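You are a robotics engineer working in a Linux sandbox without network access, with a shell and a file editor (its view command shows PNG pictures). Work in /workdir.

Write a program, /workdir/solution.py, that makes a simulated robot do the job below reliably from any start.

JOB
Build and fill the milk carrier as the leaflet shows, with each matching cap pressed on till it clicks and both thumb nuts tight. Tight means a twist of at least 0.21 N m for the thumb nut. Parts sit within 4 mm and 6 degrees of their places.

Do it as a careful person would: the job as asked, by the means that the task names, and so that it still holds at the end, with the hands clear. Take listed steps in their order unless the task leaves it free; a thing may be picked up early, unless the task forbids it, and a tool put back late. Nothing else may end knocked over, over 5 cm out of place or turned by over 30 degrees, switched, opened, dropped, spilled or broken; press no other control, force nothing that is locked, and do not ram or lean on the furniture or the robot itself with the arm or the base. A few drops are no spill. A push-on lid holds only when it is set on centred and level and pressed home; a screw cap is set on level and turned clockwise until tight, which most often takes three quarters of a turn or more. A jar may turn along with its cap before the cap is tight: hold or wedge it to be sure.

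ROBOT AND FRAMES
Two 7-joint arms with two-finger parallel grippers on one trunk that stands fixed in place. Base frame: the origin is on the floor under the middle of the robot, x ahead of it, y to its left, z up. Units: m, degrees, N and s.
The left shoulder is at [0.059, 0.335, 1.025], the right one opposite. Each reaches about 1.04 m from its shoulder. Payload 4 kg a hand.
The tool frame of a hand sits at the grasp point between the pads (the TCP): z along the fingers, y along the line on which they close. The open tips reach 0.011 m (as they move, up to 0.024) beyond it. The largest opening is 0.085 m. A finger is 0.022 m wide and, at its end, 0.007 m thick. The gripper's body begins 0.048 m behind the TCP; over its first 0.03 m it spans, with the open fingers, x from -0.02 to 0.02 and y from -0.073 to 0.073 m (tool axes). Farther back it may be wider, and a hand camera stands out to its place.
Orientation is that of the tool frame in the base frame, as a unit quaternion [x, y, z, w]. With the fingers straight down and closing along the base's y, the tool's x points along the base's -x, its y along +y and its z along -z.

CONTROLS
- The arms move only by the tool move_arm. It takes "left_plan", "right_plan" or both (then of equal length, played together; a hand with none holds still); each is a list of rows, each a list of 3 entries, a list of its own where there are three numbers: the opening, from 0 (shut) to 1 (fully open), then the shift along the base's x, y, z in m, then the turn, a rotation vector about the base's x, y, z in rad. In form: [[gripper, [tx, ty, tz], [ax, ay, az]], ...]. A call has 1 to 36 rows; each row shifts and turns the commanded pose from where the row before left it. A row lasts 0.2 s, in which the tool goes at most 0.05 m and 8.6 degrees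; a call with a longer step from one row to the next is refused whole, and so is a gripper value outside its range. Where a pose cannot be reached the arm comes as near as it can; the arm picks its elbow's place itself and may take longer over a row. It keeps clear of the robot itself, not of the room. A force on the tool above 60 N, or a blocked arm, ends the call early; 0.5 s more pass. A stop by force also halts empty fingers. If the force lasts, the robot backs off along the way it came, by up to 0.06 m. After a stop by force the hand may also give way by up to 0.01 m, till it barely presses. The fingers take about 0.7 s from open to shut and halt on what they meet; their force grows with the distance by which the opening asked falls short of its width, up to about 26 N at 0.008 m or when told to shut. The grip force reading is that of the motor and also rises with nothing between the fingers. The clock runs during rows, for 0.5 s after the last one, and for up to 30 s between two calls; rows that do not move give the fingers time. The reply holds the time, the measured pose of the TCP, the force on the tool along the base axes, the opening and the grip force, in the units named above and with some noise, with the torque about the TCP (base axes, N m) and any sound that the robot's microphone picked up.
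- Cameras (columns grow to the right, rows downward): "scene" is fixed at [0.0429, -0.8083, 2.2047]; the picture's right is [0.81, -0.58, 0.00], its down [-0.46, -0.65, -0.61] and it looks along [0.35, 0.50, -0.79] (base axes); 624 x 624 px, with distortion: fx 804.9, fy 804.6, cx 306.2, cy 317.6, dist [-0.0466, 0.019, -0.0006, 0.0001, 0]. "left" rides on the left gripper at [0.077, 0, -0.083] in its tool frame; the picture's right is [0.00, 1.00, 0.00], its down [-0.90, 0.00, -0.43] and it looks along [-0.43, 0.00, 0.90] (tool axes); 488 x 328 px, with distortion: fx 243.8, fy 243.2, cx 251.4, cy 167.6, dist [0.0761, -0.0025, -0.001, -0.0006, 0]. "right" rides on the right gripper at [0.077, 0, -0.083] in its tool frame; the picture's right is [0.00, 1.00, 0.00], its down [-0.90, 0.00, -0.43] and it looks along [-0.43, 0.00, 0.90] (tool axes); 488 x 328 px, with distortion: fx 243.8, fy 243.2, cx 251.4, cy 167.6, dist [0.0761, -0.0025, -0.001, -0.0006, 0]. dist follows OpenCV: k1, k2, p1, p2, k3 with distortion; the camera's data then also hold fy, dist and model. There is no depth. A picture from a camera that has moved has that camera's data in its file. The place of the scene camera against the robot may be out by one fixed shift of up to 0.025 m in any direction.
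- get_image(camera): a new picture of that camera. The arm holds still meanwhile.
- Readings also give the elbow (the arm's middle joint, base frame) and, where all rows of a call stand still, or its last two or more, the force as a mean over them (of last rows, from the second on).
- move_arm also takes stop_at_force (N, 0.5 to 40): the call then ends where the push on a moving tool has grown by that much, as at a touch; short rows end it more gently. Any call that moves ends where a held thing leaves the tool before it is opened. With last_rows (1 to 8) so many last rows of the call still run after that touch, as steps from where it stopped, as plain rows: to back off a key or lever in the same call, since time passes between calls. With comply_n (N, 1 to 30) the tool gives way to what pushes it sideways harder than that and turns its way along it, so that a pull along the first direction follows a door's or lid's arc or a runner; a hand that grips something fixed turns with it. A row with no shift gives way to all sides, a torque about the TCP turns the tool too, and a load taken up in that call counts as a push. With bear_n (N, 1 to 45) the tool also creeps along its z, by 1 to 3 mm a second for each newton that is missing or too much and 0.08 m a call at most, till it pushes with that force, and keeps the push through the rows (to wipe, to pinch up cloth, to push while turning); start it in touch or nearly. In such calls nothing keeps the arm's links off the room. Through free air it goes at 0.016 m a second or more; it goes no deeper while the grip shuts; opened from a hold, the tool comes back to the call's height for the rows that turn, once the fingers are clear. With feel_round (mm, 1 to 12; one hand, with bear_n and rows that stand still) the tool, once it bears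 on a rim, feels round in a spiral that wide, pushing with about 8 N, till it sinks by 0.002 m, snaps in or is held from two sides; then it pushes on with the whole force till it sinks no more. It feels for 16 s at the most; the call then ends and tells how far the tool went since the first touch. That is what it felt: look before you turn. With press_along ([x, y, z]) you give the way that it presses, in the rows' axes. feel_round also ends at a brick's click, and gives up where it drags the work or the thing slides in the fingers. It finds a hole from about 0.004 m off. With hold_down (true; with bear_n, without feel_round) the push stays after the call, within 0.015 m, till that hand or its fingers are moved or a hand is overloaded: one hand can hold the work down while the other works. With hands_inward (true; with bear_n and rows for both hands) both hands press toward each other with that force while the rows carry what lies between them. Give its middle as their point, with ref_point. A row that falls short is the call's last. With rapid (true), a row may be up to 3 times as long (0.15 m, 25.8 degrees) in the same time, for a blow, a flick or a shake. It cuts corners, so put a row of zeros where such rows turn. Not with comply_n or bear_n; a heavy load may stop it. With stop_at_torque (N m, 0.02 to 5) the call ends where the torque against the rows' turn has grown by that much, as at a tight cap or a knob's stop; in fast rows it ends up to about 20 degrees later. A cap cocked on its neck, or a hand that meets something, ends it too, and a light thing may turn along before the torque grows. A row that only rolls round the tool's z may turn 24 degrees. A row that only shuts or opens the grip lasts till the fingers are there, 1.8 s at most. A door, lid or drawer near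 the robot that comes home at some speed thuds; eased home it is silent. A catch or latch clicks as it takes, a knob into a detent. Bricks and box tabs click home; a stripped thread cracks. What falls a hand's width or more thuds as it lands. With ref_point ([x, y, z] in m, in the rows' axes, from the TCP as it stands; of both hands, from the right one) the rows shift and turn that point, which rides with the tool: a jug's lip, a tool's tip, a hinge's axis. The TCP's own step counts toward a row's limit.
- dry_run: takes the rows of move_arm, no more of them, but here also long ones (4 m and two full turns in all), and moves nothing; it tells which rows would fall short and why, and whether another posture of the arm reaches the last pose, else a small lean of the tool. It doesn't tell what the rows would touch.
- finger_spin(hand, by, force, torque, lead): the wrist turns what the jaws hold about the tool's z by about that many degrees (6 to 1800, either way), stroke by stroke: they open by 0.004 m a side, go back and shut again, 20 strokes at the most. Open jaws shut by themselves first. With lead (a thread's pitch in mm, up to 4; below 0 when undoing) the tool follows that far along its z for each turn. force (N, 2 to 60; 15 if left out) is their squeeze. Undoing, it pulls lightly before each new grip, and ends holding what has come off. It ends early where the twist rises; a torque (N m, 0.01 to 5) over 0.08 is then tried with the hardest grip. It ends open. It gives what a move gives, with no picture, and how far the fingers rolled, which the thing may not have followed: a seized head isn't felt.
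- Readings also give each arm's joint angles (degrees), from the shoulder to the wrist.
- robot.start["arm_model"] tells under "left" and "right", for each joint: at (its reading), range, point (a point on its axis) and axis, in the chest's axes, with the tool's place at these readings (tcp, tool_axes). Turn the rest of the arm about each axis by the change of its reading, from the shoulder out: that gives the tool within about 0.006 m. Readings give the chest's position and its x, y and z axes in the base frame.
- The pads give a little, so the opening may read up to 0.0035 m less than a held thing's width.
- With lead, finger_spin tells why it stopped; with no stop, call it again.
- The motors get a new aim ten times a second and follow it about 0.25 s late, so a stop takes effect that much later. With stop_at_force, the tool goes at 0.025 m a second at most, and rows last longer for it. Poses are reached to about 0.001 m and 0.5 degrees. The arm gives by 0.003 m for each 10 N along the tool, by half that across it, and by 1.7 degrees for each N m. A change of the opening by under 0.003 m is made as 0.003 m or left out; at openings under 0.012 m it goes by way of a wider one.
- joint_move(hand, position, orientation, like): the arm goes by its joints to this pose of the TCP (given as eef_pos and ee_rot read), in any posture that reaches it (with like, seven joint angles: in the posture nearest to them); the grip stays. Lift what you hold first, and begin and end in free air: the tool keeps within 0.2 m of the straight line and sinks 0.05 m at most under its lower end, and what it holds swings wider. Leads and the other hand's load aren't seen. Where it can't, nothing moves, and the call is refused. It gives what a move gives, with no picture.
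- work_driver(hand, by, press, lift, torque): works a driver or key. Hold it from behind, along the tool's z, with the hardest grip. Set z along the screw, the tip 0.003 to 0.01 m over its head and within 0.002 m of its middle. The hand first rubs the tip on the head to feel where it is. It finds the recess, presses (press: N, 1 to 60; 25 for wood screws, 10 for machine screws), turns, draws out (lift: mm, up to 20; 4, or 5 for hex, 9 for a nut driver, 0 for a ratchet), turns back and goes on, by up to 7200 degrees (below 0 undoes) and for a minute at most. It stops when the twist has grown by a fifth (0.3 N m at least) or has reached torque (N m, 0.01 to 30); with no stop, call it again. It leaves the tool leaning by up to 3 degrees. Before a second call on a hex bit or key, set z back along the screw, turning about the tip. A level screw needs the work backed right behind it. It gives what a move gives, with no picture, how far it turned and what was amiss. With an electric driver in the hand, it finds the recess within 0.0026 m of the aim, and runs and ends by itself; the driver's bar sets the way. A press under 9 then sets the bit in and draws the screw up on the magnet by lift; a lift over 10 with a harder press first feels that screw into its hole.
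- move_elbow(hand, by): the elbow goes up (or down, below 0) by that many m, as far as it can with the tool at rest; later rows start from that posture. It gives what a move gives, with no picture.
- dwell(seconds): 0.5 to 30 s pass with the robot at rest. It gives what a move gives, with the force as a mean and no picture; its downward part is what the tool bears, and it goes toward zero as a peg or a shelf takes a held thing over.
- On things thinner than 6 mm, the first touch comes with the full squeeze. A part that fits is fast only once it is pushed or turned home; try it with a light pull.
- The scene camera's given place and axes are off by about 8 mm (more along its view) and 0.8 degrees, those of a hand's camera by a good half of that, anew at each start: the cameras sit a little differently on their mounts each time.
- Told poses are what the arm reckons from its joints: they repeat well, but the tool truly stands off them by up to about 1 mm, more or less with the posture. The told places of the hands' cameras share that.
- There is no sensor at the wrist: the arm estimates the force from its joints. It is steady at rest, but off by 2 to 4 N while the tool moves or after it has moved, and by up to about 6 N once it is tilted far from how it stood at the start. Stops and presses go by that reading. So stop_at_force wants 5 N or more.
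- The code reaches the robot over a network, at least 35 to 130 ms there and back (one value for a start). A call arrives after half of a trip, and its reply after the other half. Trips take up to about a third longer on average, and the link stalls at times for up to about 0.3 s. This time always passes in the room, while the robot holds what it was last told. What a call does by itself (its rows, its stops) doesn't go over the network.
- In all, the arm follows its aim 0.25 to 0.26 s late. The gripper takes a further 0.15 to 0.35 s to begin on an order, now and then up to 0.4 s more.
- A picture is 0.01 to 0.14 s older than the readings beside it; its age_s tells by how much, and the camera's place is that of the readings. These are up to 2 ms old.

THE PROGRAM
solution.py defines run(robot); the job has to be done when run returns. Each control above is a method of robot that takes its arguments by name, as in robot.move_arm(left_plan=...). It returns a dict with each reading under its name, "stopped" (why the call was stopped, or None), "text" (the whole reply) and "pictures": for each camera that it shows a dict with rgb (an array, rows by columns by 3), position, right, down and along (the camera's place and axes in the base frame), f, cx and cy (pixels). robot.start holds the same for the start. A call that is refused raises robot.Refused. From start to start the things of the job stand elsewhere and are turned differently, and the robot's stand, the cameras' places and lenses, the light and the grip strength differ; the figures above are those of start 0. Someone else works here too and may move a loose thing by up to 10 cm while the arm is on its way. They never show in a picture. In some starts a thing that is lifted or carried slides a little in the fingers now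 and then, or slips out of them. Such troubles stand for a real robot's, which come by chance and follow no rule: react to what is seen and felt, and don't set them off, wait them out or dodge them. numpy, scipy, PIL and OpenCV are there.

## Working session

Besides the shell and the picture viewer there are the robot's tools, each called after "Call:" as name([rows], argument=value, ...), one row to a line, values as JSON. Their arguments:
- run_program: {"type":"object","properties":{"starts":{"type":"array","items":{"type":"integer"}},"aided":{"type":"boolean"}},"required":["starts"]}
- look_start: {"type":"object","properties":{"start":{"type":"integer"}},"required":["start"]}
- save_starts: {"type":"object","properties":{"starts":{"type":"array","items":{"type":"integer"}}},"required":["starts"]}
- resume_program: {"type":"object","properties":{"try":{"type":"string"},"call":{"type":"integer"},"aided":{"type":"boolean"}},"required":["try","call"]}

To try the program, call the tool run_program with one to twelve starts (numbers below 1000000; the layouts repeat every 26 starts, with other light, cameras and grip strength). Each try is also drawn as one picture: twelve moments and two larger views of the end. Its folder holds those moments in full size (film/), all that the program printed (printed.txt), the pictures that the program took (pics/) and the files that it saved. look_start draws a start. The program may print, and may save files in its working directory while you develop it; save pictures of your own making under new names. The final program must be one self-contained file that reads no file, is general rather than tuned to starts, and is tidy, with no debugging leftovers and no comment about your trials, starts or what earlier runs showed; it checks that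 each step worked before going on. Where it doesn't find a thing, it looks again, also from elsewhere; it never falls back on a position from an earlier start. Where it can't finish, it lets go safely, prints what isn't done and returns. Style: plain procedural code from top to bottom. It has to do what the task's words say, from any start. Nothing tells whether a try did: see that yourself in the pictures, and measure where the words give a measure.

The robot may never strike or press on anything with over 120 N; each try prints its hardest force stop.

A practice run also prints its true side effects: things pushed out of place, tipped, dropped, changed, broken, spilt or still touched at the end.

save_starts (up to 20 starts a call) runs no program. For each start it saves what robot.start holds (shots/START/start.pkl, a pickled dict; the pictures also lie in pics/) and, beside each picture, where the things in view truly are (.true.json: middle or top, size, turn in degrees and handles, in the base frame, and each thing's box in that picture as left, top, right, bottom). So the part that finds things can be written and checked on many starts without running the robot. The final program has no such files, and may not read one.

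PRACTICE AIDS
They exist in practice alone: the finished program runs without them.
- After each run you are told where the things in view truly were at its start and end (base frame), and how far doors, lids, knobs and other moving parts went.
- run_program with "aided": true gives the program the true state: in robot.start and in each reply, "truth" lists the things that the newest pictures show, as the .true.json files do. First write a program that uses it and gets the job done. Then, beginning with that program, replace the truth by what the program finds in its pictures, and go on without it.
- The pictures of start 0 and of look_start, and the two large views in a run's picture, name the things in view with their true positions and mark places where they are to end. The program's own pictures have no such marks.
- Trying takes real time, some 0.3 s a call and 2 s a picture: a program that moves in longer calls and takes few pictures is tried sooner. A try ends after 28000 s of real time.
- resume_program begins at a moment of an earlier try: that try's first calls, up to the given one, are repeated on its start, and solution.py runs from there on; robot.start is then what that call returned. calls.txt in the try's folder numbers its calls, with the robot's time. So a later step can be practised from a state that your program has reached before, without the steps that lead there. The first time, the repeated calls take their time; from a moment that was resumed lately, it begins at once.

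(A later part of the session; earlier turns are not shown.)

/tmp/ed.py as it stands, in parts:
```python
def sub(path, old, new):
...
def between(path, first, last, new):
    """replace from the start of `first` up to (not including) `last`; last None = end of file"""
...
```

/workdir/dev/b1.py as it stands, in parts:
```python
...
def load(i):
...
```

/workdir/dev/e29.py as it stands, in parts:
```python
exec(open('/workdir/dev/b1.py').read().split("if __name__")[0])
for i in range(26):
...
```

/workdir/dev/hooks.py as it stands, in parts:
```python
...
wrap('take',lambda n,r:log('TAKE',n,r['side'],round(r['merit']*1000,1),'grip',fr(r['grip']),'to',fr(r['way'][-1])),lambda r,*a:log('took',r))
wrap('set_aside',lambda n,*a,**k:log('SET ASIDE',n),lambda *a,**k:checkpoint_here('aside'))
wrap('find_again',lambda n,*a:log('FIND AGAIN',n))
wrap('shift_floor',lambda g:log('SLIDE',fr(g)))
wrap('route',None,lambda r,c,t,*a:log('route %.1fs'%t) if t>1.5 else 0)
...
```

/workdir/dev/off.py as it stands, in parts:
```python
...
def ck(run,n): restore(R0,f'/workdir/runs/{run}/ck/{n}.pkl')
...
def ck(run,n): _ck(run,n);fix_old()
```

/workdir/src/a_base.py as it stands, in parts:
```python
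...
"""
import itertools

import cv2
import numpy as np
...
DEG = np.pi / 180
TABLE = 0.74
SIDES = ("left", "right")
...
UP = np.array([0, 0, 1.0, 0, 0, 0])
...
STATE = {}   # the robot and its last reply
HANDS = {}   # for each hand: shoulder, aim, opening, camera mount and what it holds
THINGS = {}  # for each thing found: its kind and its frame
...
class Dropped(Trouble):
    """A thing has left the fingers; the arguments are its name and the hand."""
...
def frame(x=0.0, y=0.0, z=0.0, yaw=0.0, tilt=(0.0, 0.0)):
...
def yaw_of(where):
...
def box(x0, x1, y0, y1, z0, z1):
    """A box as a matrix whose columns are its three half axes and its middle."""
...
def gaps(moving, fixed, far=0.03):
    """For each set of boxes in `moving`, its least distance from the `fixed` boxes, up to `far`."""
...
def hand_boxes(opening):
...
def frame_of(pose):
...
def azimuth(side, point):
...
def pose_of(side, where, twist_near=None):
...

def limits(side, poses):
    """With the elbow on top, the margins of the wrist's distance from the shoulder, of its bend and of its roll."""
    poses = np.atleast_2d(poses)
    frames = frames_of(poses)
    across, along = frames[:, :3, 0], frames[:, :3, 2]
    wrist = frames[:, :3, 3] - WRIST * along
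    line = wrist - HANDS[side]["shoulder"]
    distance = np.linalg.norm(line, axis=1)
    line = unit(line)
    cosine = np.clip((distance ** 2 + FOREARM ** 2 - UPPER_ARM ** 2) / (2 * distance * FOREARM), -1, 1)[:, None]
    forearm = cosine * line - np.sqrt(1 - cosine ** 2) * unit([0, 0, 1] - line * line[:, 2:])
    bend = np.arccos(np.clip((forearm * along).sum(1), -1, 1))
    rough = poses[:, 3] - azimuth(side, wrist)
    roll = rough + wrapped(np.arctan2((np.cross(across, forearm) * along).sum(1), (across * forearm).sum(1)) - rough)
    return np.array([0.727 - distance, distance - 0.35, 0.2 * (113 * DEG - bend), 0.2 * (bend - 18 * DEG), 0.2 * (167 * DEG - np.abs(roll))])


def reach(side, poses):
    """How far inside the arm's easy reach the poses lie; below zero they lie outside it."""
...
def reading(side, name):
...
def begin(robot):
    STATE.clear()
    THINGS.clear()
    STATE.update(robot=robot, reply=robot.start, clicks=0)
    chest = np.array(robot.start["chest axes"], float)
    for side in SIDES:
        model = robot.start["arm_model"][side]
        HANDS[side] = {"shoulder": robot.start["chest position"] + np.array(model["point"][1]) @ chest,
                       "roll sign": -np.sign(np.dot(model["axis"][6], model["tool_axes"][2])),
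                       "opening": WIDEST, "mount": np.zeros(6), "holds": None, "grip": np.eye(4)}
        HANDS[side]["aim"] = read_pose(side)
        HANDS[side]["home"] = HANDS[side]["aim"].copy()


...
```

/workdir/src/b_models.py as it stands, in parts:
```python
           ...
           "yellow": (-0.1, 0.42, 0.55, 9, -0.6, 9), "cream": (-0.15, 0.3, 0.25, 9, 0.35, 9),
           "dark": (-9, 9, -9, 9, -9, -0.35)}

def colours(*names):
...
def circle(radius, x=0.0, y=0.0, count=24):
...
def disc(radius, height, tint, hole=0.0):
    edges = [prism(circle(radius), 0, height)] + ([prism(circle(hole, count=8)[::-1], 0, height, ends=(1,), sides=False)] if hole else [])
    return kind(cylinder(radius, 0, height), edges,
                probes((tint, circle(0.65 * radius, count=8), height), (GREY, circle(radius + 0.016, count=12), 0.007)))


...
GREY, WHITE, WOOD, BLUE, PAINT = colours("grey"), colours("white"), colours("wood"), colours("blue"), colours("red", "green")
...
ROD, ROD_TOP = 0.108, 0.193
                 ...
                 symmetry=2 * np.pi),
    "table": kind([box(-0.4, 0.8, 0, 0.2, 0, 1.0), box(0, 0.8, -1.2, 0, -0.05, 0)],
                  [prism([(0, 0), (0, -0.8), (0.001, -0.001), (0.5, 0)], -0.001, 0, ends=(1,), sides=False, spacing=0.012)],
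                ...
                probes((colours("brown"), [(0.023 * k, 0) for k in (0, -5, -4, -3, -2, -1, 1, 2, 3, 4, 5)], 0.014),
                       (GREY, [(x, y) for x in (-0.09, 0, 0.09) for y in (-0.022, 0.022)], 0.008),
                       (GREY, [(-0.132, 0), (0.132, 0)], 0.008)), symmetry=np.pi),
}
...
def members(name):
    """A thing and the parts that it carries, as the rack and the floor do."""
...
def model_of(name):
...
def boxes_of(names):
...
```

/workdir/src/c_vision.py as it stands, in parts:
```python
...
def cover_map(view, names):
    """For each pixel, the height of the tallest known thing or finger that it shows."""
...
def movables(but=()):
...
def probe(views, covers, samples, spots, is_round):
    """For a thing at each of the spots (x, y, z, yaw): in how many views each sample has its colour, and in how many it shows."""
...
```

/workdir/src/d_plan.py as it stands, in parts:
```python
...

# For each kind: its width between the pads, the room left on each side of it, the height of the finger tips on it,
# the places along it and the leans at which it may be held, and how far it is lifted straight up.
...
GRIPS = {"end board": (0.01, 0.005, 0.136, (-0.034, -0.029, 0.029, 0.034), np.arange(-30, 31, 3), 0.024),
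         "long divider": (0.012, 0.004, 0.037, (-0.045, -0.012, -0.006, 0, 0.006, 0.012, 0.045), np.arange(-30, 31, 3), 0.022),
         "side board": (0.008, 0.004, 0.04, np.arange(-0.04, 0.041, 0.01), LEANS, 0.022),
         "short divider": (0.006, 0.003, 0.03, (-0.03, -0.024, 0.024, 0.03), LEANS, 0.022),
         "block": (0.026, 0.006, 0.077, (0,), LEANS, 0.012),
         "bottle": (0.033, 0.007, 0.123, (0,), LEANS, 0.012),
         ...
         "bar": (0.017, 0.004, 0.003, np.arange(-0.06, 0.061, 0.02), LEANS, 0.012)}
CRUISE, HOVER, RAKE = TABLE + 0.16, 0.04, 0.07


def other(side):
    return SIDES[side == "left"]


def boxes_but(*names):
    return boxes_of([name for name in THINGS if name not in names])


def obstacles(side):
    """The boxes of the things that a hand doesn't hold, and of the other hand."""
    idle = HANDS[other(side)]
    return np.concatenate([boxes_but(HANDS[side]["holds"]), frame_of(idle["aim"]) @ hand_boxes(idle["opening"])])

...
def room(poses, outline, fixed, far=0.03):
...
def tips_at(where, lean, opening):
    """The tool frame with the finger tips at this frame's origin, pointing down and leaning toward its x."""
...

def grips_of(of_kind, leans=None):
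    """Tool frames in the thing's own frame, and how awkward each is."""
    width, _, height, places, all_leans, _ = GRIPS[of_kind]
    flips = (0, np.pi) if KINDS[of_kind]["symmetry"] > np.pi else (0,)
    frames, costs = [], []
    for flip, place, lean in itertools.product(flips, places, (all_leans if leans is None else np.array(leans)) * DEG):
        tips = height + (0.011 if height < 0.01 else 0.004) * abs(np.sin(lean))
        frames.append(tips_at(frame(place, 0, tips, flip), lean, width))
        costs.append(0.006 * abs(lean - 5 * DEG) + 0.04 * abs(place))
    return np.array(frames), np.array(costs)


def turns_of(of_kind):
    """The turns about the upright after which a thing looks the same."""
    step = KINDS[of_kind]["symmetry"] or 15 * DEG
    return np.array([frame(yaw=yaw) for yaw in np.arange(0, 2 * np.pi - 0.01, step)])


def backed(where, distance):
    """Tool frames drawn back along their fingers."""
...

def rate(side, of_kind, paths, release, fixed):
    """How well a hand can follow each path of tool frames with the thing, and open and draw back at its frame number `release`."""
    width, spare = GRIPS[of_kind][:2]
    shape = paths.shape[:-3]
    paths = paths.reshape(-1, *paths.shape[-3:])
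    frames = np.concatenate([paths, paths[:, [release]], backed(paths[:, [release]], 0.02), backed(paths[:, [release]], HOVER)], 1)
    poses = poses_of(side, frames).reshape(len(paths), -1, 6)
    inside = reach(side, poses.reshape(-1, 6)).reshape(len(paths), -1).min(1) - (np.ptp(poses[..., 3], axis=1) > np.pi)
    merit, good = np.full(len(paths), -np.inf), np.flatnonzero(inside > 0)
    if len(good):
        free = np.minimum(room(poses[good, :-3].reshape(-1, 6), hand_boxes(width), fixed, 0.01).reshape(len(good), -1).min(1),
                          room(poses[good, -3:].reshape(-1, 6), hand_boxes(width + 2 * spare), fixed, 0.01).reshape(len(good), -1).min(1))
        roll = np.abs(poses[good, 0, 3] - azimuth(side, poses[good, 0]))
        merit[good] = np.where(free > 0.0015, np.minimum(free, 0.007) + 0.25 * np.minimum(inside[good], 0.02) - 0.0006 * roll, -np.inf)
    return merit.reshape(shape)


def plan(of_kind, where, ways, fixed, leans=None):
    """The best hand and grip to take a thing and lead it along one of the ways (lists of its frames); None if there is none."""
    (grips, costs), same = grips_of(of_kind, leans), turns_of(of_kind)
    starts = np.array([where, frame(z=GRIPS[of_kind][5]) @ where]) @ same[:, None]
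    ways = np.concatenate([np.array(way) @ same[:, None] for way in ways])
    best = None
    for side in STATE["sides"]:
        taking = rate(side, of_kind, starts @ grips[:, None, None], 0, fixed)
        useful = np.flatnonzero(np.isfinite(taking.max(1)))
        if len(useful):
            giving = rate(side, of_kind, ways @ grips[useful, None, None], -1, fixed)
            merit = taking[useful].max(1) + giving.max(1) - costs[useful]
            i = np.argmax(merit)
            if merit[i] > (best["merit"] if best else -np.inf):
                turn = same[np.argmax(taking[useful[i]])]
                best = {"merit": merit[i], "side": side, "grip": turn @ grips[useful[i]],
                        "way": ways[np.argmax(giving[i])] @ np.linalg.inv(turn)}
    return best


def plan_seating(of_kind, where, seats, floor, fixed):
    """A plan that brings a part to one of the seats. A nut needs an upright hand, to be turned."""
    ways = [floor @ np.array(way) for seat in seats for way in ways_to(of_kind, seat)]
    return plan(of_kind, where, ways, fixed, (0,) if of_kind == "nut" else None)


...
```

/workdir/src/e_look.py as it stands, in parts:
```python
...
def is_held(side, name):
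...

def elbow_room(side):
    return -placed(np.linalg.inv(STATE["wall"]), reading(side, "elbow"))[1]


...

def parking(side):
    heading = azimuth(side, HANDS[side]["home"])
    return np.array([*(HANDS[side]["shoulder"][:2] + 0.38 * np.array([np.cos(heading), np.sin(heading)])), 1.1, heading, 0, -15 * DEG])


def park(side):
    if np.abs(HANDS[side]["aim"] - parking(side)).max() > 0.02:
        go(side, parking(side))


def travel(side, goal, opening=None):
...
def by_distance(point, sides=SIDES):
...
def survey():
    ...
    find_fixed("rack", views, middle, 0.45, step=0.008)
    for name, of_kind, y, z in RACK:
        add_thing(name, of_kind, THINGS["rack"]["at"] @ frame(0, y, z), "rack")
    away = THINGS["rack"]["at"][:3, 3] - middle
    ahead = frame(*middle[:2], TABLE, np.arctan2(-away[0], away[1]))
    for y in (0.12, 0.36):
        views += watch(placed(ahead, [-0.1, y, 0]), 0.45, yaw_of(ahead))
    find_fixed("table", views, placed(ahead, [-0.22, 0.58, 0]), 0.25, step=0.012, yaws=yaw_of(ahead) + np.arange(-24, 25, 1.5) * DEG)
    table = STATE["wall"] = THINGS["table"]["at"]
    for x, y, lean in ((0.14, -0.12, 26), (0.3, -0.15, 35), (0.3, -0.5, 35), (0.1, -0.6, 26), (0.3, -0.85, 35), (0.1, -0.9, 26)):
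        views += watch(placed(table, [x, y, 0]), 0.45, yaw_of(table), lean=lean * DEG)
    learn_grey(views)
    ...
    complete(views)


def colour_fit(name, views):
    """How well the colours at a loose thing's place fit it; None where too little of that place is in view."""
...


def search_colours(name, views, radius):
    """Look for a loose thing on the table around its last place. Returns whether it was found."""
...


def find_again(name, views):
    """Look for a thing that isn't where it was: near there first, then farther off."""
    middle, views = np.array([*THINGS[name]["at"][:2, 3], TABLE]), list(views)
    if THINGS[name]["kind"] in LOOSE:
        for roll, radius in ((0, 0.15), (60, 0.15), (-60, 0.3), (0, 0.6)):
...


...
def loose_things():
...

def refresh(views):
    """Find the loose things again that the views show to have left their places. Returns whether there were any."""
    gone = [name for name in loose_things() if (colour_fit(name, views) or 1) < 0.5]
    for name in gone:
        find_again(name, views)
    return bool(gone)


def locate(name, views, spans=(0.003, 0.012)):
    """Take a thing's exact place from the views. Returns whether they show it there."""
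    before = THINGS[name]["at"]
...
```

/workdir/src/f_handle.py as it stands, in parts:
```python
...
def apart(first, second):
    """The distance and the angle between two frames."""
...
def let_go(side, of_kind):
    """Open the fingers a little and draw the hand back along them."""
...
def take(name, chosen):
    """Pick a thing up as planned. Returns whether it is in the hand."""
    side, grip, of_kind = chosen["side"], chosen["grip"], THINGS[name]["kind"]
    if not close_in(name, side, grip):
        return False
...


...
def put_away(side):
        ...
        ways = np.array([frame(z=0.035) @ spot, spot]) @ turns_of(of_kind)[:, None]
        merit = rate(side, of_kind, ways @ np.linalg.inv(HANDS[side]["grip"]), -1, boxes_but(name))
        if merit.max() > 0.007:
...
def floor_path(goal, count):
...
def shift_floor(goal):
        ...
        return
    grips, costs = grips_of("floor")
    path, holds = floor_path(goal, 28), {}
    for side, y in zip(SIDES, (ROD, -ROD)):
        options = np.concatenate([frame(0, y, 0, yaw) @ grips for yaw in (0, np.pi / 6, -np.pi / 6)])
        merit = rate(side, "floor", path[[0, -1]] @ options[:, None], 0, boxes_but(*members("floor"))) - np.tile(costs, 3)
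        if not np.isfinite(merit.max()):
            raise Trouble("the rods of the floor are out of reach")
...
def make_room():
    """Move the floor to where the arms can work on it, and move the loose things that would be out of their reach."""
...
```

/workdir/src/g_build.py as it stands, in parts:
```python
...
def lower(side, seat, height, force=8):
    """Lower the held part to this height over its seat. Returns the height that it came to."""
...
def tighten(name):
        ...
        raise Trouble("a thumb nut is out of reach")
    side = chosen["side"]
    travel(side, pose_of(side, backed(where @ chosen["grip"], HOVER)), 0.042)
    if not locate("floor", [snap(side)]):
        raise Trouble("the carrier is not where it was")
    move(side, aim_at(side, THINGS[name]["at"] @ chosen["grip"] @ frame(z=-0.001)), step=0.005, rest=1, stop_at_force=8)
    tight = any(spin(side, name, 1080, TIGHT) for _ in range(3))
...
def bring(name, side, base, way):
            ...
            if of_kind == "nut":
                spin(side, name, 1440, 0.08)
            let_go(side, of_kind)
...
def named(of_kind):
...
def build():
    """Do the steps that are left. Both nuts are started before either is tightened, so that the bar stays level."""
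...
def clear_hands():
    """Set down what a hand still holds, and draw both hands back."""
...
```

```bash
cd /workdir; cp -r src bak/src_022; cat dev/ed.py dev/head.py dev/vis.py dev/lg.sh; ls /tmp/lay*.pkl | wc -l; grep -n "fell short\|TROUBLE" runs/022_start31/log.txt runs/022_start28/log.txt | head; grep -n "GRIPS\|let_go\|is_held" src/*.py
```

```text
def sub(path, old, new):
    s=open(path).read()
    assert s.count(old)==1, (s.count(old), path, old[:70])
    open(path,'w').write(s.replace(old,new))
def between(path, first, last, new):
    """replace from the start of `first` up to (not including) `last`; last None = end of file"""
    s=open(path).read()
    assert s.count(first)==1, (s.count(first), first)
    i=s.index(first); j=len(s) if last is None else s.index(last,i)
    open(path,'w').write(s[:i]+new+s[j:])
A,B,C,D,E,F,G=['/workdir/src/'+n+'.py' for n in 'a_base b_models c_vision d_plan e_look f_handle g_build'.split()]
import glob
_keep=globals().get('run')
for _f in sorted(glob.glob('/workdir/src/*.py'))+['/workdir/dev/hooks.py']: exec(compile(open(_f).read(),_f,'exec'))
run=_keep
import sys,time,glob,pickle;sys.path.insert(0,'/workdir/dev')
for f in sorted(glob.glob('/workdir/src/*.py')): exec(compile(open(f).read(),f,'exec'))
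from data import dataset
from mont import mont
np.set_printoptions(precision=4,suppress=True,linewidth=170)
def setup(i):
    d=dataset(i)
    class R: start=d['start']
    begin(R);V=[]
    for c in d['shots']:
        h=c['cam']
        if h!='scene': STATE['reply']={h+'_eef_pos':c['tcp'],h+'_ee_rot':c['quat'],h+'_opening':c['opening']}
        v=make_view(h,c);v['tag']=c['tag'];V.append(v)
    STATE['reply']=d['start']
    for h in SIDES: STATE[h+' grey']=table_grey([v for v in V if v['camera']==h])
    return d,V
PAL={'grey':(110,110,110),'white':(255,255,255),'wood':(90,150,210),'brown':(40,60,130),'red':(0,0,255),'green':(0,255,0),'olive':(60,120,60),'blue':(255,80,0),'yellow':(0,255,255),'cream':(200,255,255)}
def cmap(v):
    m=colour_map(v);o=np.zeros(m.shape+(3,),np.uint8)
    for k in ['white','grey','cream','brown','wood','olive','green','red','blue','yellow']: o[m&colours(k)>0]=PAL[k]
    return o
def overlay(v,names=None,z=2,crop=None):
    im=cv2.resize(np.clip(v['image'][:,:,::-1]*1.3,0,255).astype(np.uint8),None,fx=z,fy=z,interpolation=cv2.INTER_CUBIC)
    for n in names or THINGS:
        s=trace(v,n,0.001)
        if not s: continue
        pl,w=peaks(s,np.zeros(len(s['pixels'])),1.5)
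        for p,a,b in zip(s['pixels'],pl,w):
            cv2.circle(im,tuple((((p+.5)*z-.5)*16).astype(int).tolist()),14,(0,255,0) if b>.3 and abs(a)<.8 else (255,0,255),-1,cv2.LINE_AA,4)
    return im if crop is None else im[crop[1]*z:crop[3]*z,crop[0]*z:crop[2]*z]
#!/bin/bash
# lg.sh RUN FROM TO [all]: compact log between calls
f=/workdir/runs/$1/log.txt
awk -v a=$2 -v b=$3 '{n=$1; gsub(/[^0-9]/,"",n); if ($0 ~ /^ *\[[0-9]+ t/) cur=n+0} cur>=a && cur<=b' $f | { if [ -z "$4" ]; then grep -v "^   \[" ; else cat; fi; } | sed 's/move_arm //; s/stop_at_force/saf/; s/ez1.*wall ...../ /; s/(.* hand): the force.*//; s/sig \[[^]]*\] //; s/, /,/g; s/-0\.0\b/0/g; s/\.0\b//g' | cut -c1-170
26
runs/022_start31/log.txt:50:[52 t106 p15] TROUBLE the right arm was held up: fell short
runs/022_start31/log.txt:61:[59 t121 p15] TROUBLE the right arm was held up: fell short
runs/022_start31/log.txt:72:[66 t139 p15] TROUBLE the right arm was held up: fell short
runs/022_start31/log.txt:83:[73 t154 p15] TROUBLE the right arm was held up: fell short
runs/022_start28/log.txt:559:[463 t755 p86] TROUBLE the right arm was held up: fell short
src/d_plan.py:8:GRIPS = {"end board": (0.01, 0.005, 0.136, (-0.034, -0.029, 0.029, 0.034), np.arange(-30, 31, 3), 0.024),
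src/d_plan.py:40:    return np.concatenate([hand_boxes(GRIPS[THINGS[hand["holds"]]["kind"]][0]), hand["grip"] @ model_of(hand["holds"])["boxes"]])
src/d_plan.py:111:    width, _, height, places, all_leans, _ = GRIPS[of_kind]
src/d_plan.py:134:    width, spare = GRIPS[of_kind][:2]
src/d_plan.py:152:    starts = np.array([where, frame(z=GRIPS[of_kind][5]) @ where]) @ same[:, None]
src/e_look.py:5:def is_held(side, name):
src/e_look.py:6:    return -0.005 < reading(side, "opening") - GRIPS[THINGS[name]["kind"]][0] < 0.008 and reading(side, "opening") > 0.002
src/e_look.py:11:    if name and not is_held(side, name):
src/f_handle.py:18:    width, spare = GRIPS[THINGS[name]["kind"]][:2]
src/f_handle.py:44:def let_go(side, of_kind):
src/f_handle.py:46:    width, spare = GRIPS[of_kind][:2]
src/f_handle.py:61:    if stopped or not is_held(side, name):
src/f_handle.py:62:        let_go(side, of_kind)
src/f_handle.py:66:    move(side, HANDS[side]["aim"] + GRIPS[of_kind][5] * UP, step=0.005, stop_at_force=20)
src/f_handle.py:110:    let_go(side, THINGS[name]["kind"])
src/f_handle.py:119:    let_go(side, THINGS[name]["kind"])
src/f_handle.py:314:            if all(is_held(side, "floor") for side in SIDES):
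src/f_handle.py:320:            let_go(side, "floor")
src/g_build.py:103:    let_go(side, "nut")
src/g_build.py:149:            let_go(side, of_kind)
src/g_build.py:228:            let_go(side, THINGS[hand["holds"]]["kind"])
```

```bash
cd /workdir; sed -n 38,50p runs/022_start31/log.txt | cut -c1-200; sed -n 549,559p runs/022_start28/log.txt | cut -c1-200; cat > /tmp/q.py <<'E'
exec(open('/workdir/dev/off.py').read())
for run,n in (('022_start31',52),('022_start28',463)):
    ck(run,n)
    for s in SIDES: print(run,s,HANDS[s]['aim'],HANDS[s]['shoulder'])
E
python3 /tmp/q.py
```

```text
[45 t77 p15] search bar 1 [[863.0, -11.0]] 6.0s
[45 t77 p15] search cap 4 [[532.0, 527.0], [540.0, 166.0], [547.0, 49.0], [588.0, 362.0]] 0.9s
[45 t77 p15] search nut 2 [[540.0, 233.0], [707.0, -173.0]] 0.5s
[46 t93 p15] CHECKPOINT 46 survey
[46 t93 p15] SET ASIDE cap 2
[46 t93 p15] TAKE cap 2 right 15.9 grip [-1.4, -1.4, 26.3] rot[-164.4, -68.1, -7.2] to [702.6, -378.6, 740.0] rot[0.0, 0.0, -45.1]
   [47 t101] move_arm right 13 {} pos[537.1, 148.0, 938.4] F[0.4, 0.6, -0.5] op54.4 j7 -14.5 ez1.26 wall 0.72  
   [48 t102] move_arm right 2 {} pos[536.1, 148.1, 957.3] F[0.5, 0.6, -0.5] op54.4 j7 -13.7 ez1.26 wall 0.72  
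   [49 t103] move_arm right 2 {} pos[536.4, 156.1, 944.1] F[-0.9, -0.2, 0.6] op54.4 j7 -13.3 ez1.25 wall 0.71  
   [50 t104] move_arm right 2 {} pos[535.3, 156.3, 963.5] F[-0.1, 0.3, 0.7] op54.4 j7 -12.4 ez1.26 wall 0.71  
   [51 t105] move_arm right 2 {} pos[535.2, 159.5, 947.5] F[-0.1, 0.2, -0.2] op54.4 j7 -12.5 ez1.25 wall 0.71  
   [52 t106] move_arm right 2 {} pos[535.6, 159.9, 967.2] F[-0.6, 0.9, -0.1] op54.4 j7 -11.6 ez1.25 wall 0.71  
[52 t106 p15] TROUBLE the right arm was held up: fell short
   [454 t741] move_arm left 6 {} pos[574.6, 392.4, 942.4] F[-0.6, 1.4, -0.8] op0.0 j7 -42.4 ez1.41 wall 0.22  
[455 t741 p86] search cap 2 [] 0.1s
   [456 t743] move_arm left 6 {} pos[448.6, 231.8, 1061.1] F[-0.2, 0.0, -0.4] op0.0 j7 -7.8 ez1.45 wall 0.15  
   [457 t744] move_arm left 3 {} pos[406.5, 178.4, 1101.0] F[-0.9, 0.1, -0.2] op0.0 j7 1.2 ez1.45 wall 0.14  
   [458 t749] move_arm right 29 {} pos[520.8, 176.2, 943.9] F[1.1, 0.2, -0.6] op0.0 j7 17.9 ez1.31 wall 0.67  
   [459 t751] move_arm right 2 {} pos[520.0, 176.5, 963.9] F[0.3, 0.2, -1.6] op0.0 j7 9.4 ez1.28 wall 0.69  
   [460 t752] move_arm right 20 {} pos[520.1, 176.1, 964.3] F[0.2, 0.0, -1.6] op0.0 j7 9.4 ez1.28 wall 0.69  
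   [461 t753] move_arm right 2 {} pos[520.1, 176.1, 964.2] F[0.2, 0.2, -1.5] op0.0 j7 9.4 ez1.28 wall 0.69  
   [462 t754] move_arm right 20 {} pos[520.1, 176.1, 964.2] F[0.4, 0.1, -1.6] op0.0 j7 9.4 ez1.28 wall 0.69  
   [463 t755] move_arm right 2 {} pos[520.1, 176.1, 964.2] F[0.2, 0.4, -1.5] op0.0 j7 9.4 ez1.28 wall 0.69  
[463 t755 p86] TROUBLE the right arm was held up: fell short
022_start31 left [ 0.4095  0.1858  1.1    -0.4045  0.0002 -0.2625] [0.0603 0.3356 1.0249]
022_start31 right [ 0.5352  0.1595  0.9675  0.7785  0.0014 -0.0914] [ 0.0578 -0.3346  1.0249]
022_start28 left [ 0.4067  0.1787  1.1003 -0.4266 -0.0003 -0.2609] [0.0606 0.3354 1.0249]
022_start28 right [ 0.5201  0.1761  0.9642  1.4243 -0.1206 -0.3181] [ 0.0574 -0.3346  1.0249]
```

```bash
cd /workdir; cat > /tmp/ed1.py <<'E'
exec(open('/workdir/dev/ed.py').read())
# ---- parking
sub(A,'''def limits(side, poses):
    """With the elbow on top, the margins of the wrist's distance from the shoulder, of its bend and of its roll."""
''','''def other(side):
    return SIDES[side == "left"]


def parking(side):
    heading = HANDS[side]["heading"]
    return np.array([*(HANDS[side]["shoulder"][:2] + 0.38 * np.array([np.cos(heading), np.sin(heading)])), 1.1, heading, 0, -15 * DEG])


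def limits(side, poses):
    """With the elbow on top, the margins of the wrist's distance from the shoulder and from the parked hand, of its bend and of its roll."""
''')
sub(A,'''    return np.array([0.727 - distance, distance - 0.35, 0.2 * (113 * DEG - bend), 0.2 * (bend - 18 * DEG), 0.2 * (167 * DEG - np.abs(roll))])''',
'''    parked = np.linalg.norm(wrist[:, :2] - parking(other(side))[:2], axis=1)
    return np.array([0.727 - distance, distance - 0.35, parked - 0.24,
                     0.2 * (113 * DEG - bend), 0.2 * (bend - 18 * DEG), 0.2 * (167 * DEG - np.abs(roll))])''')
sub(A,'''        HANDS[side]["home"] = HANDS[side]["aim"].copy()
''','''        HANDS[side]["heading"] = azimuth(side, HANDS[side]["aim"])
''')
sub(A,'''"holds": None, "grip": np.eye(4)}''','''"holds": None, "hold": None, "grip": np.eye(4)}''')
sub(A,'''# for each hand: shoulder, aim, opening, camera mount and what it holds''','''# for each hand: shoulder, aim, opening, camera mount, what it holds and how''')
between(E,'def parking(side):','def park(side):','')
sub(D,'''def other(side):
    return SIDES[side == "left"]


''','')
sub(E,'''    table = STATE["wall"] = THINGS["table"]["at"]
''','''    table = STATE["wall"] = THINGS["table"]["at"]
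    HANDS["left"]["heading"], HANDS["right"]["heading"] = yaw_of(table) - 10 * DEG, yaw_of(table) - 20 * DEG
''')
# ---- holds
between(D,'# For each kind: its width','CRUISE, HOVER','''# A way to hold a thing: its width between the pads, the room left on each side of it, the height of the finger tips on it,
# the places along it, the hand's leans and its turns against the thing, and how far it is lifted straight up.
Hold = namedtuple("Hold", "width spare height places leans turns lift", defaults=((0,), range(-40, 46, 5), (0,), 0.012))
HOLDS = {"end board": [Hold(0.01, 0.005, 0.133, (-0.034, -0.029, 0.029, 0.034), range(-30, 31, 3), (0, 180), 0.024)],
         "long divider": [Hold(0.012, 0.004, 0.037, (-0.045, -0.012, -0.006, 0, 0.006, 0.012, 0.045), range(-30, 31, 3), lift=0.022)],
         "side board": [Hold(0.008, 0.004, 0.04, np.arange(-0.04, 0.041, 0.01), lift=0.022)],
         "short divider": [Hold(0.006, 0.003, 0.03, (-0.03, -0.024, 0.024, 0.03), lift=0.022)],
         "block": [Hold(0.026, 0.006, 0.074), Hold(0.053, 0.005, 0.078, turns=(90,))],
         "bottle": [Hold(0.033, 0.007, 0.121)],
         "cap": [Hold(0.04, 0.007, 0.002)],
         "nut": [Hold(0.028, 0.007, 0.002)],
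         "bar": [Hold(0.017, 0.004, 0.002, np.arange(-0.06, 0.061, 0.02))],
         "floor": [Hold(0.006, 0.01, ROD_TOP - 0.022, turns=(0, 30, -30))]}
''')
sub(A,'import itertools\n','import itertools\nfrom collections import namedtuple\n')
sub(B,'box(0, 0.8, -1.2, 0, -0.05, 0)]','box(0, 0.8, -1.2, 0, -0.05, -0.001)]')
sub(D,'hand_boxes(GRIPS[THINGS[hand["holds"]]["kind"]][0])','hand_boxes(hand["hold"].width)')
between(D,'def grips_of(','def turns_of(','''def grips_of(hold, leans=None):
    """Tool frames in the thing's own frame, and how awkward each is."""
    frames, costs = [], []
    for turn, place, lean in itertools.product(hold.turns, hold.places, np.array(hold.leans if leans is None else leans) * DEG):
        tips = hold.height + (0.011 if hold.height < 0.01 else 0.004) * abs(np.sin(lean))
        frames.append(tips_at(frame(place, 0, tips, turn * DEG), lean, hold.width))
        costs.append(0.006 * abs(lean - 5 * DEG) + 0.04 * abs(place) + 0.003 * (turn == 90))
    return np.array(frames), np.array(costs)


''')
sub(D,'''def rate(side, of_kind, paths, release, fixed):
    """How well a hand can follow each path of tool frames with the thing, and open and draw back at its frame number `release`."""
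    width, spare = GRIPS[of_kind][:2]
''','''def rate(side, hold, paths, release, fixed):
    """How well a hand can follow each path of tool frames with the thing, and open and draw back at its frame number `release`."""
    width, spare = hold[:2]
''')
between(D,'    (grips, costs), same = grips_of','def plan_seating(','''    same, best = turns_of(of_kind), None
    ways = np.concatenate([np.array(way) @ same[:, None] for way in ways])
    for side, hold in itertools.product(STATE["sides"], HOLDS[of_kind]):
        grips, costs = grips_of(hold, leans)
        starts = np.array([where, frame(z=hold.lift) @ where]) @ same[:, None]
        taking = rate(side, hold, starts @ grips[:, None, None], 0, fixed)
        useful = np.flatnonzero(np.isfinite(taking.max(1)))
        if len(useful):
            giving = rate(side, hold, ways @ grips[useful, None, None], -1, fixed)
            merit = taking[useful].max(1) + giving.max(1) - costs[useful]
            i = np.argmax(merit)
            if merit[i] > (best["merit"] if best else -np.inf):
                turn = same[np.argmax(taking[useful[i]])]
                best = {"merit": merit[i], "side": side, "hold": hold, "grip": turn @ grips[useful[i]],
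                        "way": ways[np.argmax(giving[i])] @ np.linalg.inv(turn)}
    return best


''')
between(E,'def is_held(','def elbow_room(','''def is_held(side):
    return -0.005 < reading(side, "opening") - HANDS[side]["hold"].width < 0.008 and reading(side, "opening") > 0.002


def check_held(side):
    name = HANDS[side]["holds"]
    if name and not is_held(side):
        HANDS[side]["holds"] = None
        raise Dropped(name, side)


''')
sub(F,'''    width, spare = GRIPS[THINGS[name]["kind"]][:2]
    before''','''    width, spare = HANDS[side]["hold"][:2]
    before''')
sub(F,'''def let_go(side, of_kind):
    """Open the fingers a little and draw the hand back along them."""
    width, spare = GRIPS[of_kind][:2]
''','''def let_go(side):
    """Open the fingers a little and draw the hand back along them."""
    width, spare = HANDS[side]["hold"][:2]
''')
sub(F,'''    side, grip, of_kind = chosen["side"], chosen["grip"], THINGS[name]["kind"]
''','''    side, grip = chosen["side"], chosen["grip"]
    HANDS[side]["hold"] = chosen["hold"]
''')
sub(F,'''    if stopped or not is_held(side, name):
        let_go(side, of_kind)''','''    if stopped or not is_held(side):
        let_go(side)''')
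sub(F,'GRIPS[of_kind][5] * UP','chosen["hold"].lift * UP')
s=open(F).read().replace('let_go(side, THINGS[name]["kind"])','let_go(side)').replace('let_go(side, "floor")','let_go(side)').replace('is_held(side, "floor")','is_held(side)');open(F,'w').write(s)
s=open(G).read().replace('let_go(side, "nut")','let_go(side)').replace('let_go(side, of_kind)','let_go(side)').replace('let_go(side, THINGS[hand["holds"]]["kind"])','let_go(side)');open(G,'w').write(s)
sub(F,'merit = rate(side, of_kind, ways @','merit = rate(side, HANDS[side]["hold"], ways @')
sub(F,'''    grips, costs = grips_of("floor")
    path, holds = floor_path(goal, 28), {}
    for side, y in zip(SIDES, (ROD, -ROD)):
        options = np.concatenate([frame(0, y, 0, yaw) @ grips for yaw in (0, np.pi / 6, -np.pi / 6)])
        merit = rate(side, "floor", path[[0, -1]] @ options[:, None], 0, boxes_but(*members("floor"))) - np.tile(costs, 3)
''','''    grips, costs = grips_of(HOLDS["floor"][0])
    path, holds = floor_path(goal, 28), {}
    for side, y in zip(SIDES, (ROD, -ROD)):
        options, HANDS[side]["hold"] = frame(0, y) @ grips, HOLDS["floor"][0]
        merit = rate(side, HOLDS["floor"][0], path[[0, -1]] @ options[:, None], 0, boxes_but(*members("floor"))) - costs
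''')
sub(G,'''    side = chosen["side"]
    travel(side, pose_of(side, backed(where @ chosen["grip"], HOVER)), 0.042)''','''    side = chosen["side"]
    HANDS[side]["hold"] = chosen["hold"]
    travel(side, pose_of(side, backed(where @ chosen["grip"], HOVER)), 0.042)''')
sub(G,'frame(z=-0.001)), step=0.005','frame(z=-0.002)), step=0.005')
# ---- refresh
between(E,'def colour_fit(','def search_colours(','''def has_left(name, views):
    """Whether the views show neither a loose thing's colour nor its edges at its place."""
    model, where = model_of(name), THINGS[name]["at"]
    hits, shown = probe(views, [cover_map(view, movables([name])) for view in views], model["probes"][model["probes"][:, 3] == model["probes"][0, 3]],
                        np.array([[*where[:3, 3], yaw_of(where)]]), not model["symmetry"])
    return np.mean(shown > 0) > 0.75 and hits.sum() < 0.3 * shown.sum() and not locate(name, views, (0.004,))


''')
sub(E,'''def find_again(name, views):
    """Look for a thing that isn't where it was: near there first, then farther off."""
    middle, views = np.array([*THINGS[name]["at"][:2, 3], TABLE]), list(views)
''','''def find_again(name):
    """Look for a thing that isn't where it was: near there first, then farther off."""
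    middle, views = np.array([*THINGS[name]["at"][:2, 3], TABLE]), []
''')
between(E,'def refresh(views):','def locate(','''def refresh(views):
    """Find the loose things again that the views show to have left their places. Returns whether there were any."""
    before = {name: THINGS[name]["at"] for name in loose_things()}
    gone = [name for name in before if has_left(name, views)]
    for name in gone:
        find_again(name)
    return any(np.linalg.norm((THINGS[name]["at"] - before[name])[:3, 3]) > 0.005 for name in gone)


''')
import re
for p in (E,F,G):
    s=open(p).read();s=re.sub(r'find_again\((.*), views\)',r'find_again(\1)',s);open(p,'w').write(s)
sub(F,'''        find_again(THINGS[name]["on"] or name)
        return False
    shift, turn = apart(before, THINGS[name]["at"])
    return shift < 0.006 and turn < 6 * DEG''','''        find_again(THINGS[name]["on"] or name)
        return False
    shift, turn = apart(before, THINGS[name]["at"])
    return shift < 0.006 and turn < 6 * DEG and not refresh(views)''')
sub(B,'''           "dark": (-9, 9, -9, 9, -9, -0.35)}''','''           "dark": (-9, 9, -9, 9, -9, -0.35), "dull": (-0.1, 0.1, -0.12, 0.16, -1.2, 0.6)}''')
sub(B,'(GREY, circle(radius + 0.016, count=12), 0.007)','(colours("dull"), circle(radius + 0.016, count=12), 0.007)')
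sub(B,'''                       (GREY, [(x, y) for x in (-0.09, 0, 0.09) for y in (-0.022, 0.022)], 0.008),
                       (GREY, [(-0.132, 0), (0.132, 0)], 0.008))''','''                       (colours("dull"), [(x, y) for x in (-0.09, 0, 0.09) for y in (-0.022, 0.022)], 0.008),
                       (colours("dull"), [(-0.132, 0), (0.132, 0)], 0.008))''')
E
python3 /tmp/ed1.py; grep -n "find_again\|GRIPS\|LEANS" src/*.py; sed -n 1,30p dev/data.py; cat dev/e28.py
```

```text
src/e_look.py:213:def find_again(name):
src/e_look.py:239:        find_again(name)
src/e_look.py:252:        find_again(name)
src/f_handle.py:29:        find_again(THINGS[name]["on"] or name)
src/f_handle.py:115:        find_again(name)
src/f_handle.py:261:            find_again(name)
src/f_handle.py:295:        return find_again("floor")
src/g_build.py:32:        find_again("floor")
import pickle,glob,json,numpy as np
def dataset(i):
    f=sorted(glob.glob(f'/workdir/runs/01[123]_start{34 if i==8 else i}/data.pkl'))[-1]
    d=pickle.load(open(f,'rb'));d['truth']=json.load(open(f'/workdir/shots/{i}/pics/000_scene.true.json'))['things']
    return d
exec(open('/workdir/dev/off.py').read())
ck('022_start29',359)
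side='left';name=HANDS[side]['holds'];print(name)
sp=free_spots(name,finished(THINGS['floor']['at']));print(len(sp),[r3(s[:3,3]*1000,0) for s in sp[:5]])
im=top([(s@model_of(name)['boxes'][:1],(255,255,0)) for s in sp[:30]])
ck('022_start30',111)
for n in loose_things():
    w=THINGS[n]['at'];p=plan(THINGS[n]['kind'],w,[[w]],boxes_but(n));print(n,r3(w[:2,3]*1000,0),p and (p['side'],round(p['merit']*1000)))
    if n.startswith('block') and w[0,3]>0.8:
        p=plan('block',w,[[w]],NOTHING);print('  free',p and p['merit'])
mont([im,top()],1,'/tmp/m.png',1)
```

```bash
cd /workdir; cat > dev/sim.py <<'E'
# kinematic simulator: python3 dev/sim.py first last [seed]
import sys
ARGS=sys.argv[1:];__name__='sim'
exec(open('/workdir/dev/b1.py').read())
import traceback
NOTES=[];COUNT={}
def tool(side): return frame_of(HANDS[side]['aim'])
def reading(side,name): return np.array(HANDS[side]['opening']) if name=='opening' else np.zeros(7)
def read_pose(side): return HANDS[side]['aim'].copy()
def play(paths,**o):
    for side,path in paths.items():
        hand=HANDS[side];fine=np.vstack([path[0],between(path,0.01,4*DEG)])
        r=reach(side,fine).min()
        if r<-0.008 and len(paths)==1 and COUNT.get('live'): NOTES.append(f"reach{r*1000:.0f}:{COUNT.get('now')}")
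        if COUNT.get('live') and hand['opening']>0 or hand['holds']:
            g=room(fine,hand_boxes(hand['hold'].width if hand['holds'] else hand['opening']),boxes_but(hand['holds'],COUNT.get('now'),'floor')).min()
            if g<-0.0015: NOTES.append(f"hit{g*1000:.0f}:{COUNT.get('now')}")
        hand['aim']=path[-1]
        if hand['holds']: THINGS[hand['holds']]['at']=tool(side)@hand['grip']
    COUNT['rows']=COUNT.get('rows',0)+max(map(len,paths.values()))
def snap(c): return {}
def locate(*a): return True
def refresh(v): return False
def look_at_load(*a): pass
def is_held(s): return True
def elbow_room(s): return 1
def mind_elbow(s): pass
def press_on(side,seat): lower(side,seat,0);return True
def push_home(side,seat): lower(side,seat,0);return True
def spin(side,name,*a): HANDS[side].update(holds=None,opening=0.042);THINGS[name]['at']=frame(z=TABLE+0.192-THINGS[name]['at'][2,3])@THINGS[name]['at'];return True
def wrap(name,before):
    f=globals()[name]
    def g(*a,**k): before(*a,**k);return f(*a,**k)
    globals()[name]=g
def _take(n,c):
    COUNT['now']=n
    if c['merit']<0.004: NOTES.append(f"low{c['merit']*1000:.0f}:{n}")
    if c['hold'].turns==(90,): NOTES.append('across')
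wrap('take',_take)
wrap('set_aside',lambda n,*a,**k:NOTES.append('A'+str(k.get('depth',''))+':'+n.replace(' ','')))
wrap('shift_floor',lambda *a:NOTES.append('F'))
wrap('tighten',lambda n:COUNT.update(now=n))
_rp=rake_path
def rake_path(*a):
    COUNT['now']='bar 1';r=_rp(*a)
    if r is not None and 'rake' not in NOTES: NOTES.append('rake')
    return r
def scatter(seed):
    rng=np.random.default_rng(seed);T=THINGS['table']['at']
    for n in rng.permutation(loose_things())[:int(ARGS[3]) if len(ARGS)>3 else 2]:
        old=THINGS[n]['at']
        for _ in range(100):
            d=rng.uniform(0.04,0.1)*np.exp(2j*np.pi*rng.random())
            THINGS[n]['at']=frame(d.real,d.imag)@old@frame(yaw=rng.uniform(-.4,.4))
            b=np.linalg.inv(T)@boxes_of([n])[0]
            if gaps(boxes_of([n])[None],np.concatenate([boxes_but(n,'table'),boxes_of(['table'])[:1]]))[0]>0.015 and b[0,3]-abs(b[0,:3]).sum()>0.02 and b[0,3]<0.42 and min(np.linalg.norm((THINGS[n]['at'][:3,3]-HANDS[s]['shoulder'])[:2]) for s in SIDES)<max(0.8,min(np.linalg.norm((old[:3,3]-HANDS[s]['shoulder'])[:2]) for s in SIDES)): break
        else: THINGS[n]['at']=old
def start(i,seed=None):
    d,V=load(i);NOTES.clear();COUNT.clear()
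    m=THINGS['floor']['at'][:3,3];T=THINGS['table']['at']
    STATE.update(ceiling=CRUISE,survey=[v for v in V if v['tag']=='survey'],wall=T,sides=[s for s in SIDES if np.linalg.norm(m-HANDS[s]['shoulder'])<0.92] or by_distance(m)[:1])
    HANDS["left"]["heading"], HANDS["right"]["heading"] = yaw_of(T) - 10 * DEG, yaw_of(T) - 20 * DEG
    for s in SIDES: HANDS[s].update(aim=parking(s),opening=0.0)
    for t in THINGS.values(): t.setdefault('on',None)
    for t in d['truth']:
        if 'cap' in t['name']:
            n=min(named('cap'),key=lambda n:np.linalg.norm(THINGS[n]['at'][:2,3]-t['centre'][:2]));THINGS[n].setdefault('paint','red' if 'cacao' in t['name'] or 'red' in t['name'] else 'green')
    if seed is not None: scatter(seed*100+i)
    COUNT['live']=True
if ARGS and ARGS[0]!='-':
  for i in ([int(a) for a in ARGS[0].split(',')] if ',' in ARGS[0] else range(int(ARGS[0]),26,int(ARGS[1]))):
    t=time.process_time();start(i,int(ARGS[2]) if len(ARGS)>2 else None);res='ok'
    for attempt in range(2):
        try:
            if attempt: clear_hands()
            make_room();NOTES.append('|');build();clear_hands();break
        except Trouble as e:
            res='TROUBLE';NOTES.append(f'<{e} @{COUNT.get("now")} {[f.name for f in traceback.extract_tb(sys.exc_info()[2])][-4:]}>')
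            pickle.dump((THINGS,HANDS),open(f'/tmp/simfail{i}.pkl','wb'))
    print(i,res,f"{time.process_time()-t:.0f}s",' '.join(dict.fromkeys(NOTES)),flush=True)
E
export OMP_NUM_THREADS=1; (timeout 560 python3 dev/sim.py 0 2 > /tmp/s0.txt 2>&1 &) ; timeout 560 python3 dev/sim.py 1 2 > /tmp/s1.txt 2>&1; sleep 3; cat /tmp/s0.txt /tmp/s1.txt | cut -c1-400
```

```text
Traceback (most recent call last):
  File "/workdir/dev/sim.py", line 72, in <module>
    t=time.process_time();start(i,int(ARGS[2]) if len(ARGS)>2 else None);res='ok'
                          ~~~~~^^^^^^^^^^^^^^^^^^^^^^^^^^^^^^^^^^^^^^^^^
  File "/workdir/dev/sim.py", line 59, in start
    d,V=load(i);NOTES.clear();COUNT.clear()
        ~~~~^^^
  File "<string>", line 3, in load
  File "<string>", line 9, in setup
  File "/workdir/src/a_base.py", line 250, in begin
    HANDS[side]["aim"] = read_pose(side)
                         ~~~~~~~~~^^^^^^
  File "/workdir/dev/sim.py", line 9, in read_pose
    def read_pose(side): return HANDS[side]['aim'].copy()
                                ~~~~~~~~~~~^^^^^^^
KeyError: 'aim'
Traceback (most recent call last):
  File "/workdir/dev/sim.py", line 72, in <module>
    t=time.process_time();start(i,int(ARGS[2]) if len(ARGS)>2 else None);res='ok'
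                          ~~~~~^^^^^^^^^^^^^^^^^^^^^^^^^^^^^^^^^^^^^^^^^
  File "/workdir/dev/sim.py", line 59, in start
    d,V=load(i);NOTES.clear();COUNT.clear()
        ~~~~^^^
  File "<string>", line 3, in load
  File "<string>", line 9, in setup
  File "/workdir/src/a_base.py", line 250, in begin
    HANDS[side]["aim"] = read_pose(side)
                         ~~~~~~~~~^^^^^^
  File "/workdir/dev/sim.py", line 9, in read_pose
    def read_pose(side): return HANDS[side]['aim'].copy()
                                ~~~~~~~~~~~^^^^^^^
KeyError: 'aim'
```

```bash
cd /workdir; python3 - <<'E'
exec(open('/workdir/dev/ed.py').read())
p='/workdir/dev/sim.py'
sub(p,"NOTES=[];COUNT={}\n","NOTES=[];COUNT={};REAL={k:globals()[k] for k in ('tool','reading','read_pose')}\n")
sub(p,"    d,V=load(i);NOTES.clear()","    fake={k:globals()[k] for k in REAL};globals().update(REAL);d,V=load(i);globals().update(fake);NOTES.clear()")
E
export OMP_NUM_THREADS=1; (timeout 560 python3 dev/sim.py 0 2 > /tmp/s0.txt 2>&1 &) ; timeout 560 python3 dev/sim.py 1 2 > /tmp/s1.txt 2>&1; sleep 3; cat /tmp/s0.txt /tmp/s1.txt | cut -c1-400
```

```text
Traceback (most recent call last):
  File "/workdir/dev/sim.py", line 76, in <module>
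    make_room();NOTES.append('|');build();clear_hands();break
                                  ~~~~~^^
  File "/workdir/src/g_build.py", line 206, in build
    seat_part(*step)
    ~~~~~~~~~^^^^^^^
  File "/workdir/src/g_build.py", line 170, in seat_part
    went_in = take(name, chosen) and bring(name, chosen["side"], base, np.linalg.inv(where) @ chosen["way"])
                                     ~~~~~^^^^^^^^^^^^^^^^^^^^^^^^^^^^^^^^^^^^^^^^^^^^^^^^^^^^^^^^^^^^^^^^^^
  File "/workdir/src/g_build.py", line 154, in bring
    find_settled(name, views)
    ~~~~~~~~~~~~^^^^^^^^^^^^^
  File "/workdir/src/e_look.py", line 235, in find_settled
    found = search_edges(name, views, 0.02, 12 * DEG, np.arange(lowest_height, where[2, 3] + 0.01, 0.002))
  File "/workdir/src/c_vision.py", line 267, in search_edges
    traces = trace_all(views, name, 0.001)
  File "/workdir/src/c_vision.py", line 161, in trace_all
    seen = trace(view, part, span) if part == name or THINGS[part]["kind"] not in LOOSE else None
           ~~~~~^^^^^^^^^^^^^^^^^^
  File "/workdir/src/c_vision.py", line 129, in trace
    edges, where, eye = model_of(name)["edges"], THINGS[name]["at"], eye_of(view)
                                                                     ~~~~~~^^^^^^
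  File "/workdir/src/c_vision.py", line 31, in eye_of
    return moved(view["told"], HANDS[view["camera"]]["mount"]) if view["camera"] in SIDES else view["told"]
                                                                  ~~~~^^^^^^^^^^
KeyError: 'camera'
Traceback (most recent call last):
  File "/workdir/dev/sim.py", line 76, in <module>
    make_room();NOTES.append('|');build();clear_hands();break
                                  ~~~~~^^
  File "/workdir/src/g_build.py", line 206, in build
    seat_part(*step)
    ~~~~~~~~~^^^^^^^
  File "/workdir/src/g_build.py", line 170, in seat_part
    went_in = take(name, chosen) and bring(name, chosen["side"], base, np.linalg.inv(where) @ chosen["way"])
                                     ~~~~~^^^^^^^^^^^^^^^^^^^^^^^^^^^^^^^^^^^^^^^^^^^^^^^^^^^^^^^^^^^^^^^^^^
  File "/workdir/src/g_build.py", line 154, in bring
    find_settled(name, views)
    ~~~~~~~~~~~~^^^^^^^^^^^^^
  File "/workdir/src/e_look.py", line 235, in find_settled
    found = search_edges(name, views, 0.02, 12 * DEG, np.arange(lowest_height, where[2, 3] + 0.01, 0.002))
  File "/workdir/src/c_vision.py", line 267, in search_edges
    traces = trace_all(views, name, 0.001)
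  File "/workdir/src/c_vision.py", line 161, in trace_all
    seen = trace(view, part, span) if part == name or THINGS[part]["kind"] not in LOOSE else None
           ~~~~~^^^^^^^^^^^^^^^^^^
  File "/workdir/src/c_vision.py", line 129, in trace
    edges, where, eye = model_of(name)["edges"], THINGS[name]["at"], eye_of(view)
                                                                     ~~~~~~^^^^^^
  File "/workdir/src/c_vision.py", line 31, in eye_of
    return moved(view["told"], HANDS[view["camera"]]["mount"]) if view["camera"] in SIDES else view["told"]
                                                                  ~~~~^^^^^^^^^^
KeyError: 'camera'
```

```bash
cd /workdir; sed -i 's/spin(side, name, 1440, 0.08)/spin(side, name, 900, 0.08)/' src/g_build.py; sed -i "s/frame(z=TABLE+0.192-THINGS\[name\]\['at'\]\[2,3\])/frame(z=-0.002)/" dev/sim.py; grep -h "finger_spin" runs/022_start41/log.txt | cut -c1-260
export OMP_NUM_THREADS=1; (timeout 560 python3 dev/sim.py 0 2 > /tmp/s0.txt 2>&1 &) ; timeout 560 python3 dev/sim.py 1 2 > /tmp/s1.txt 2>&1; sleep 3; cat /tmp/s0.txt /tmp/s1.txt | cut -c1-400 | tail -40
```

```text
   [522 t853] finger_spin left 0 {'hand': 'left', 'by': 1440, 'force': 15, 'torque': 0.08, 'lead': 1.0} pos[700.7, 364.5, 963.1] F[-1.1, -2.2, 1.5] op41.5 j7 163.2 ez1.28 wall 0.42  {'fingers rolled': 890.0, 'strokes': 6}
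   [541 t944] finger_spin left 0 {'hand': 'left', 'by': 1440, 'force': 15, 'torque': 0.08, 'lead': 1.0} pos[548.4, 517.6, 961.3] F[-0.1, -2.2, 0.5] op41.5 j7 175.3 ez1.35 wall 0.23  {'fingers rolled': 910.0, 'strokes': 6}
   [552 t1020] finger_spin left 0 {'hand': 'left', 'by': 1080, 'force': 15, 'torque': 0.3, 'lead': 1.0} pos[548.5, 517.1, 959.7] F[-0.7, -0.3, 0.9] op41.2 j7 175.4 ez1.35 wall 0.23  {'fingers rolled': 910.0, 'strokes': 6}
   [553 t1071] finger_spin left 0 {'hand': 'left', 'by': 1080, 'force': 15, 'torque': 0.3, 'lead': 1.0} pos[548.0, 517.2, 958.1] F[-1.2, -0.4, 0.0] op41.2 j7 14.3 ez1.38 wall 0.33 the twist at the wrist rose to the torque asked for {'fingers rolled': 399.0, 's
   [559 t1143] finger_spin left 0 {'hand': 'left', 'by': 1080, 'force': 15, 'torque': 0.3, 'lead': 1.0} pos[700.8, 364.5, 959.8] F[-0.6, 0.3, 0.8] op41.5 j7 153.8 ez1.28 wall 0.42  {'fingers rolled': 880.0, 'strokes': 6}
   [560 t1202] finger_spin left 0 {'hand': 'left', 'by': 1080, 'force': 15, 'torque': 0.3, 'lead': 1.0} pos[700.2, 364.0, 957.9] F[-1.4, 1.0, 2.1] op42.0 j7 -1.7 ez1.29 wall 0.46 the twist at the wrist rose to the torque asked for {'fingers rolled': 373.0, 'st
   [566 t1222] finger_spin left 0 {'hand': 'left', 'by': 1080, 'force': 15, 'torque': 0.3, 'lead': 1.0} pos[548.8, 516.4, 960.5] F[-0.4, -0.5, -1.4] op41.2 j7 71.3 ez1.38 wall 0.31 the twist at the wrist rose to the torque asked for {'fingers rolled': 1.0, 'st
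0 ok 28s A:cap4 A:nut2 F rake |
2 ok 36s A:nut1 A:nut2 F rake |
4 ok 27s A:block1 A:nut1 F rake | A:block2 across
1 ok 71s A:block1 A:cap4 A:nut2 F rake | A:nut1
Traceback (most recent call last):
  File "/workdir/dev/sim.py", line 76, in <module>
    make_room();NOTES.append('|');build();clear_hands();break
                                  ~~~~~^^
  File "/workdir/src/g_build.py", line 206, in build
    seat_part(*step)
    ~~~~~~~~~^^^^^^^
  File "/workdir/src/g_build.py", line 167, in seat_part
    chosen, name = max(options, key=lambda option: option[0]["merit"] if option[0] else -np.inf)
                   ~~~^^^^^^^^^^^^^^^^^^^^^^^^^^^^^^^^^^^^^^^^^^^^^^^^^^^^^^^^^^^^^^^^^^^^^^^^^^
ValueError: max() iterable argument is empty
```

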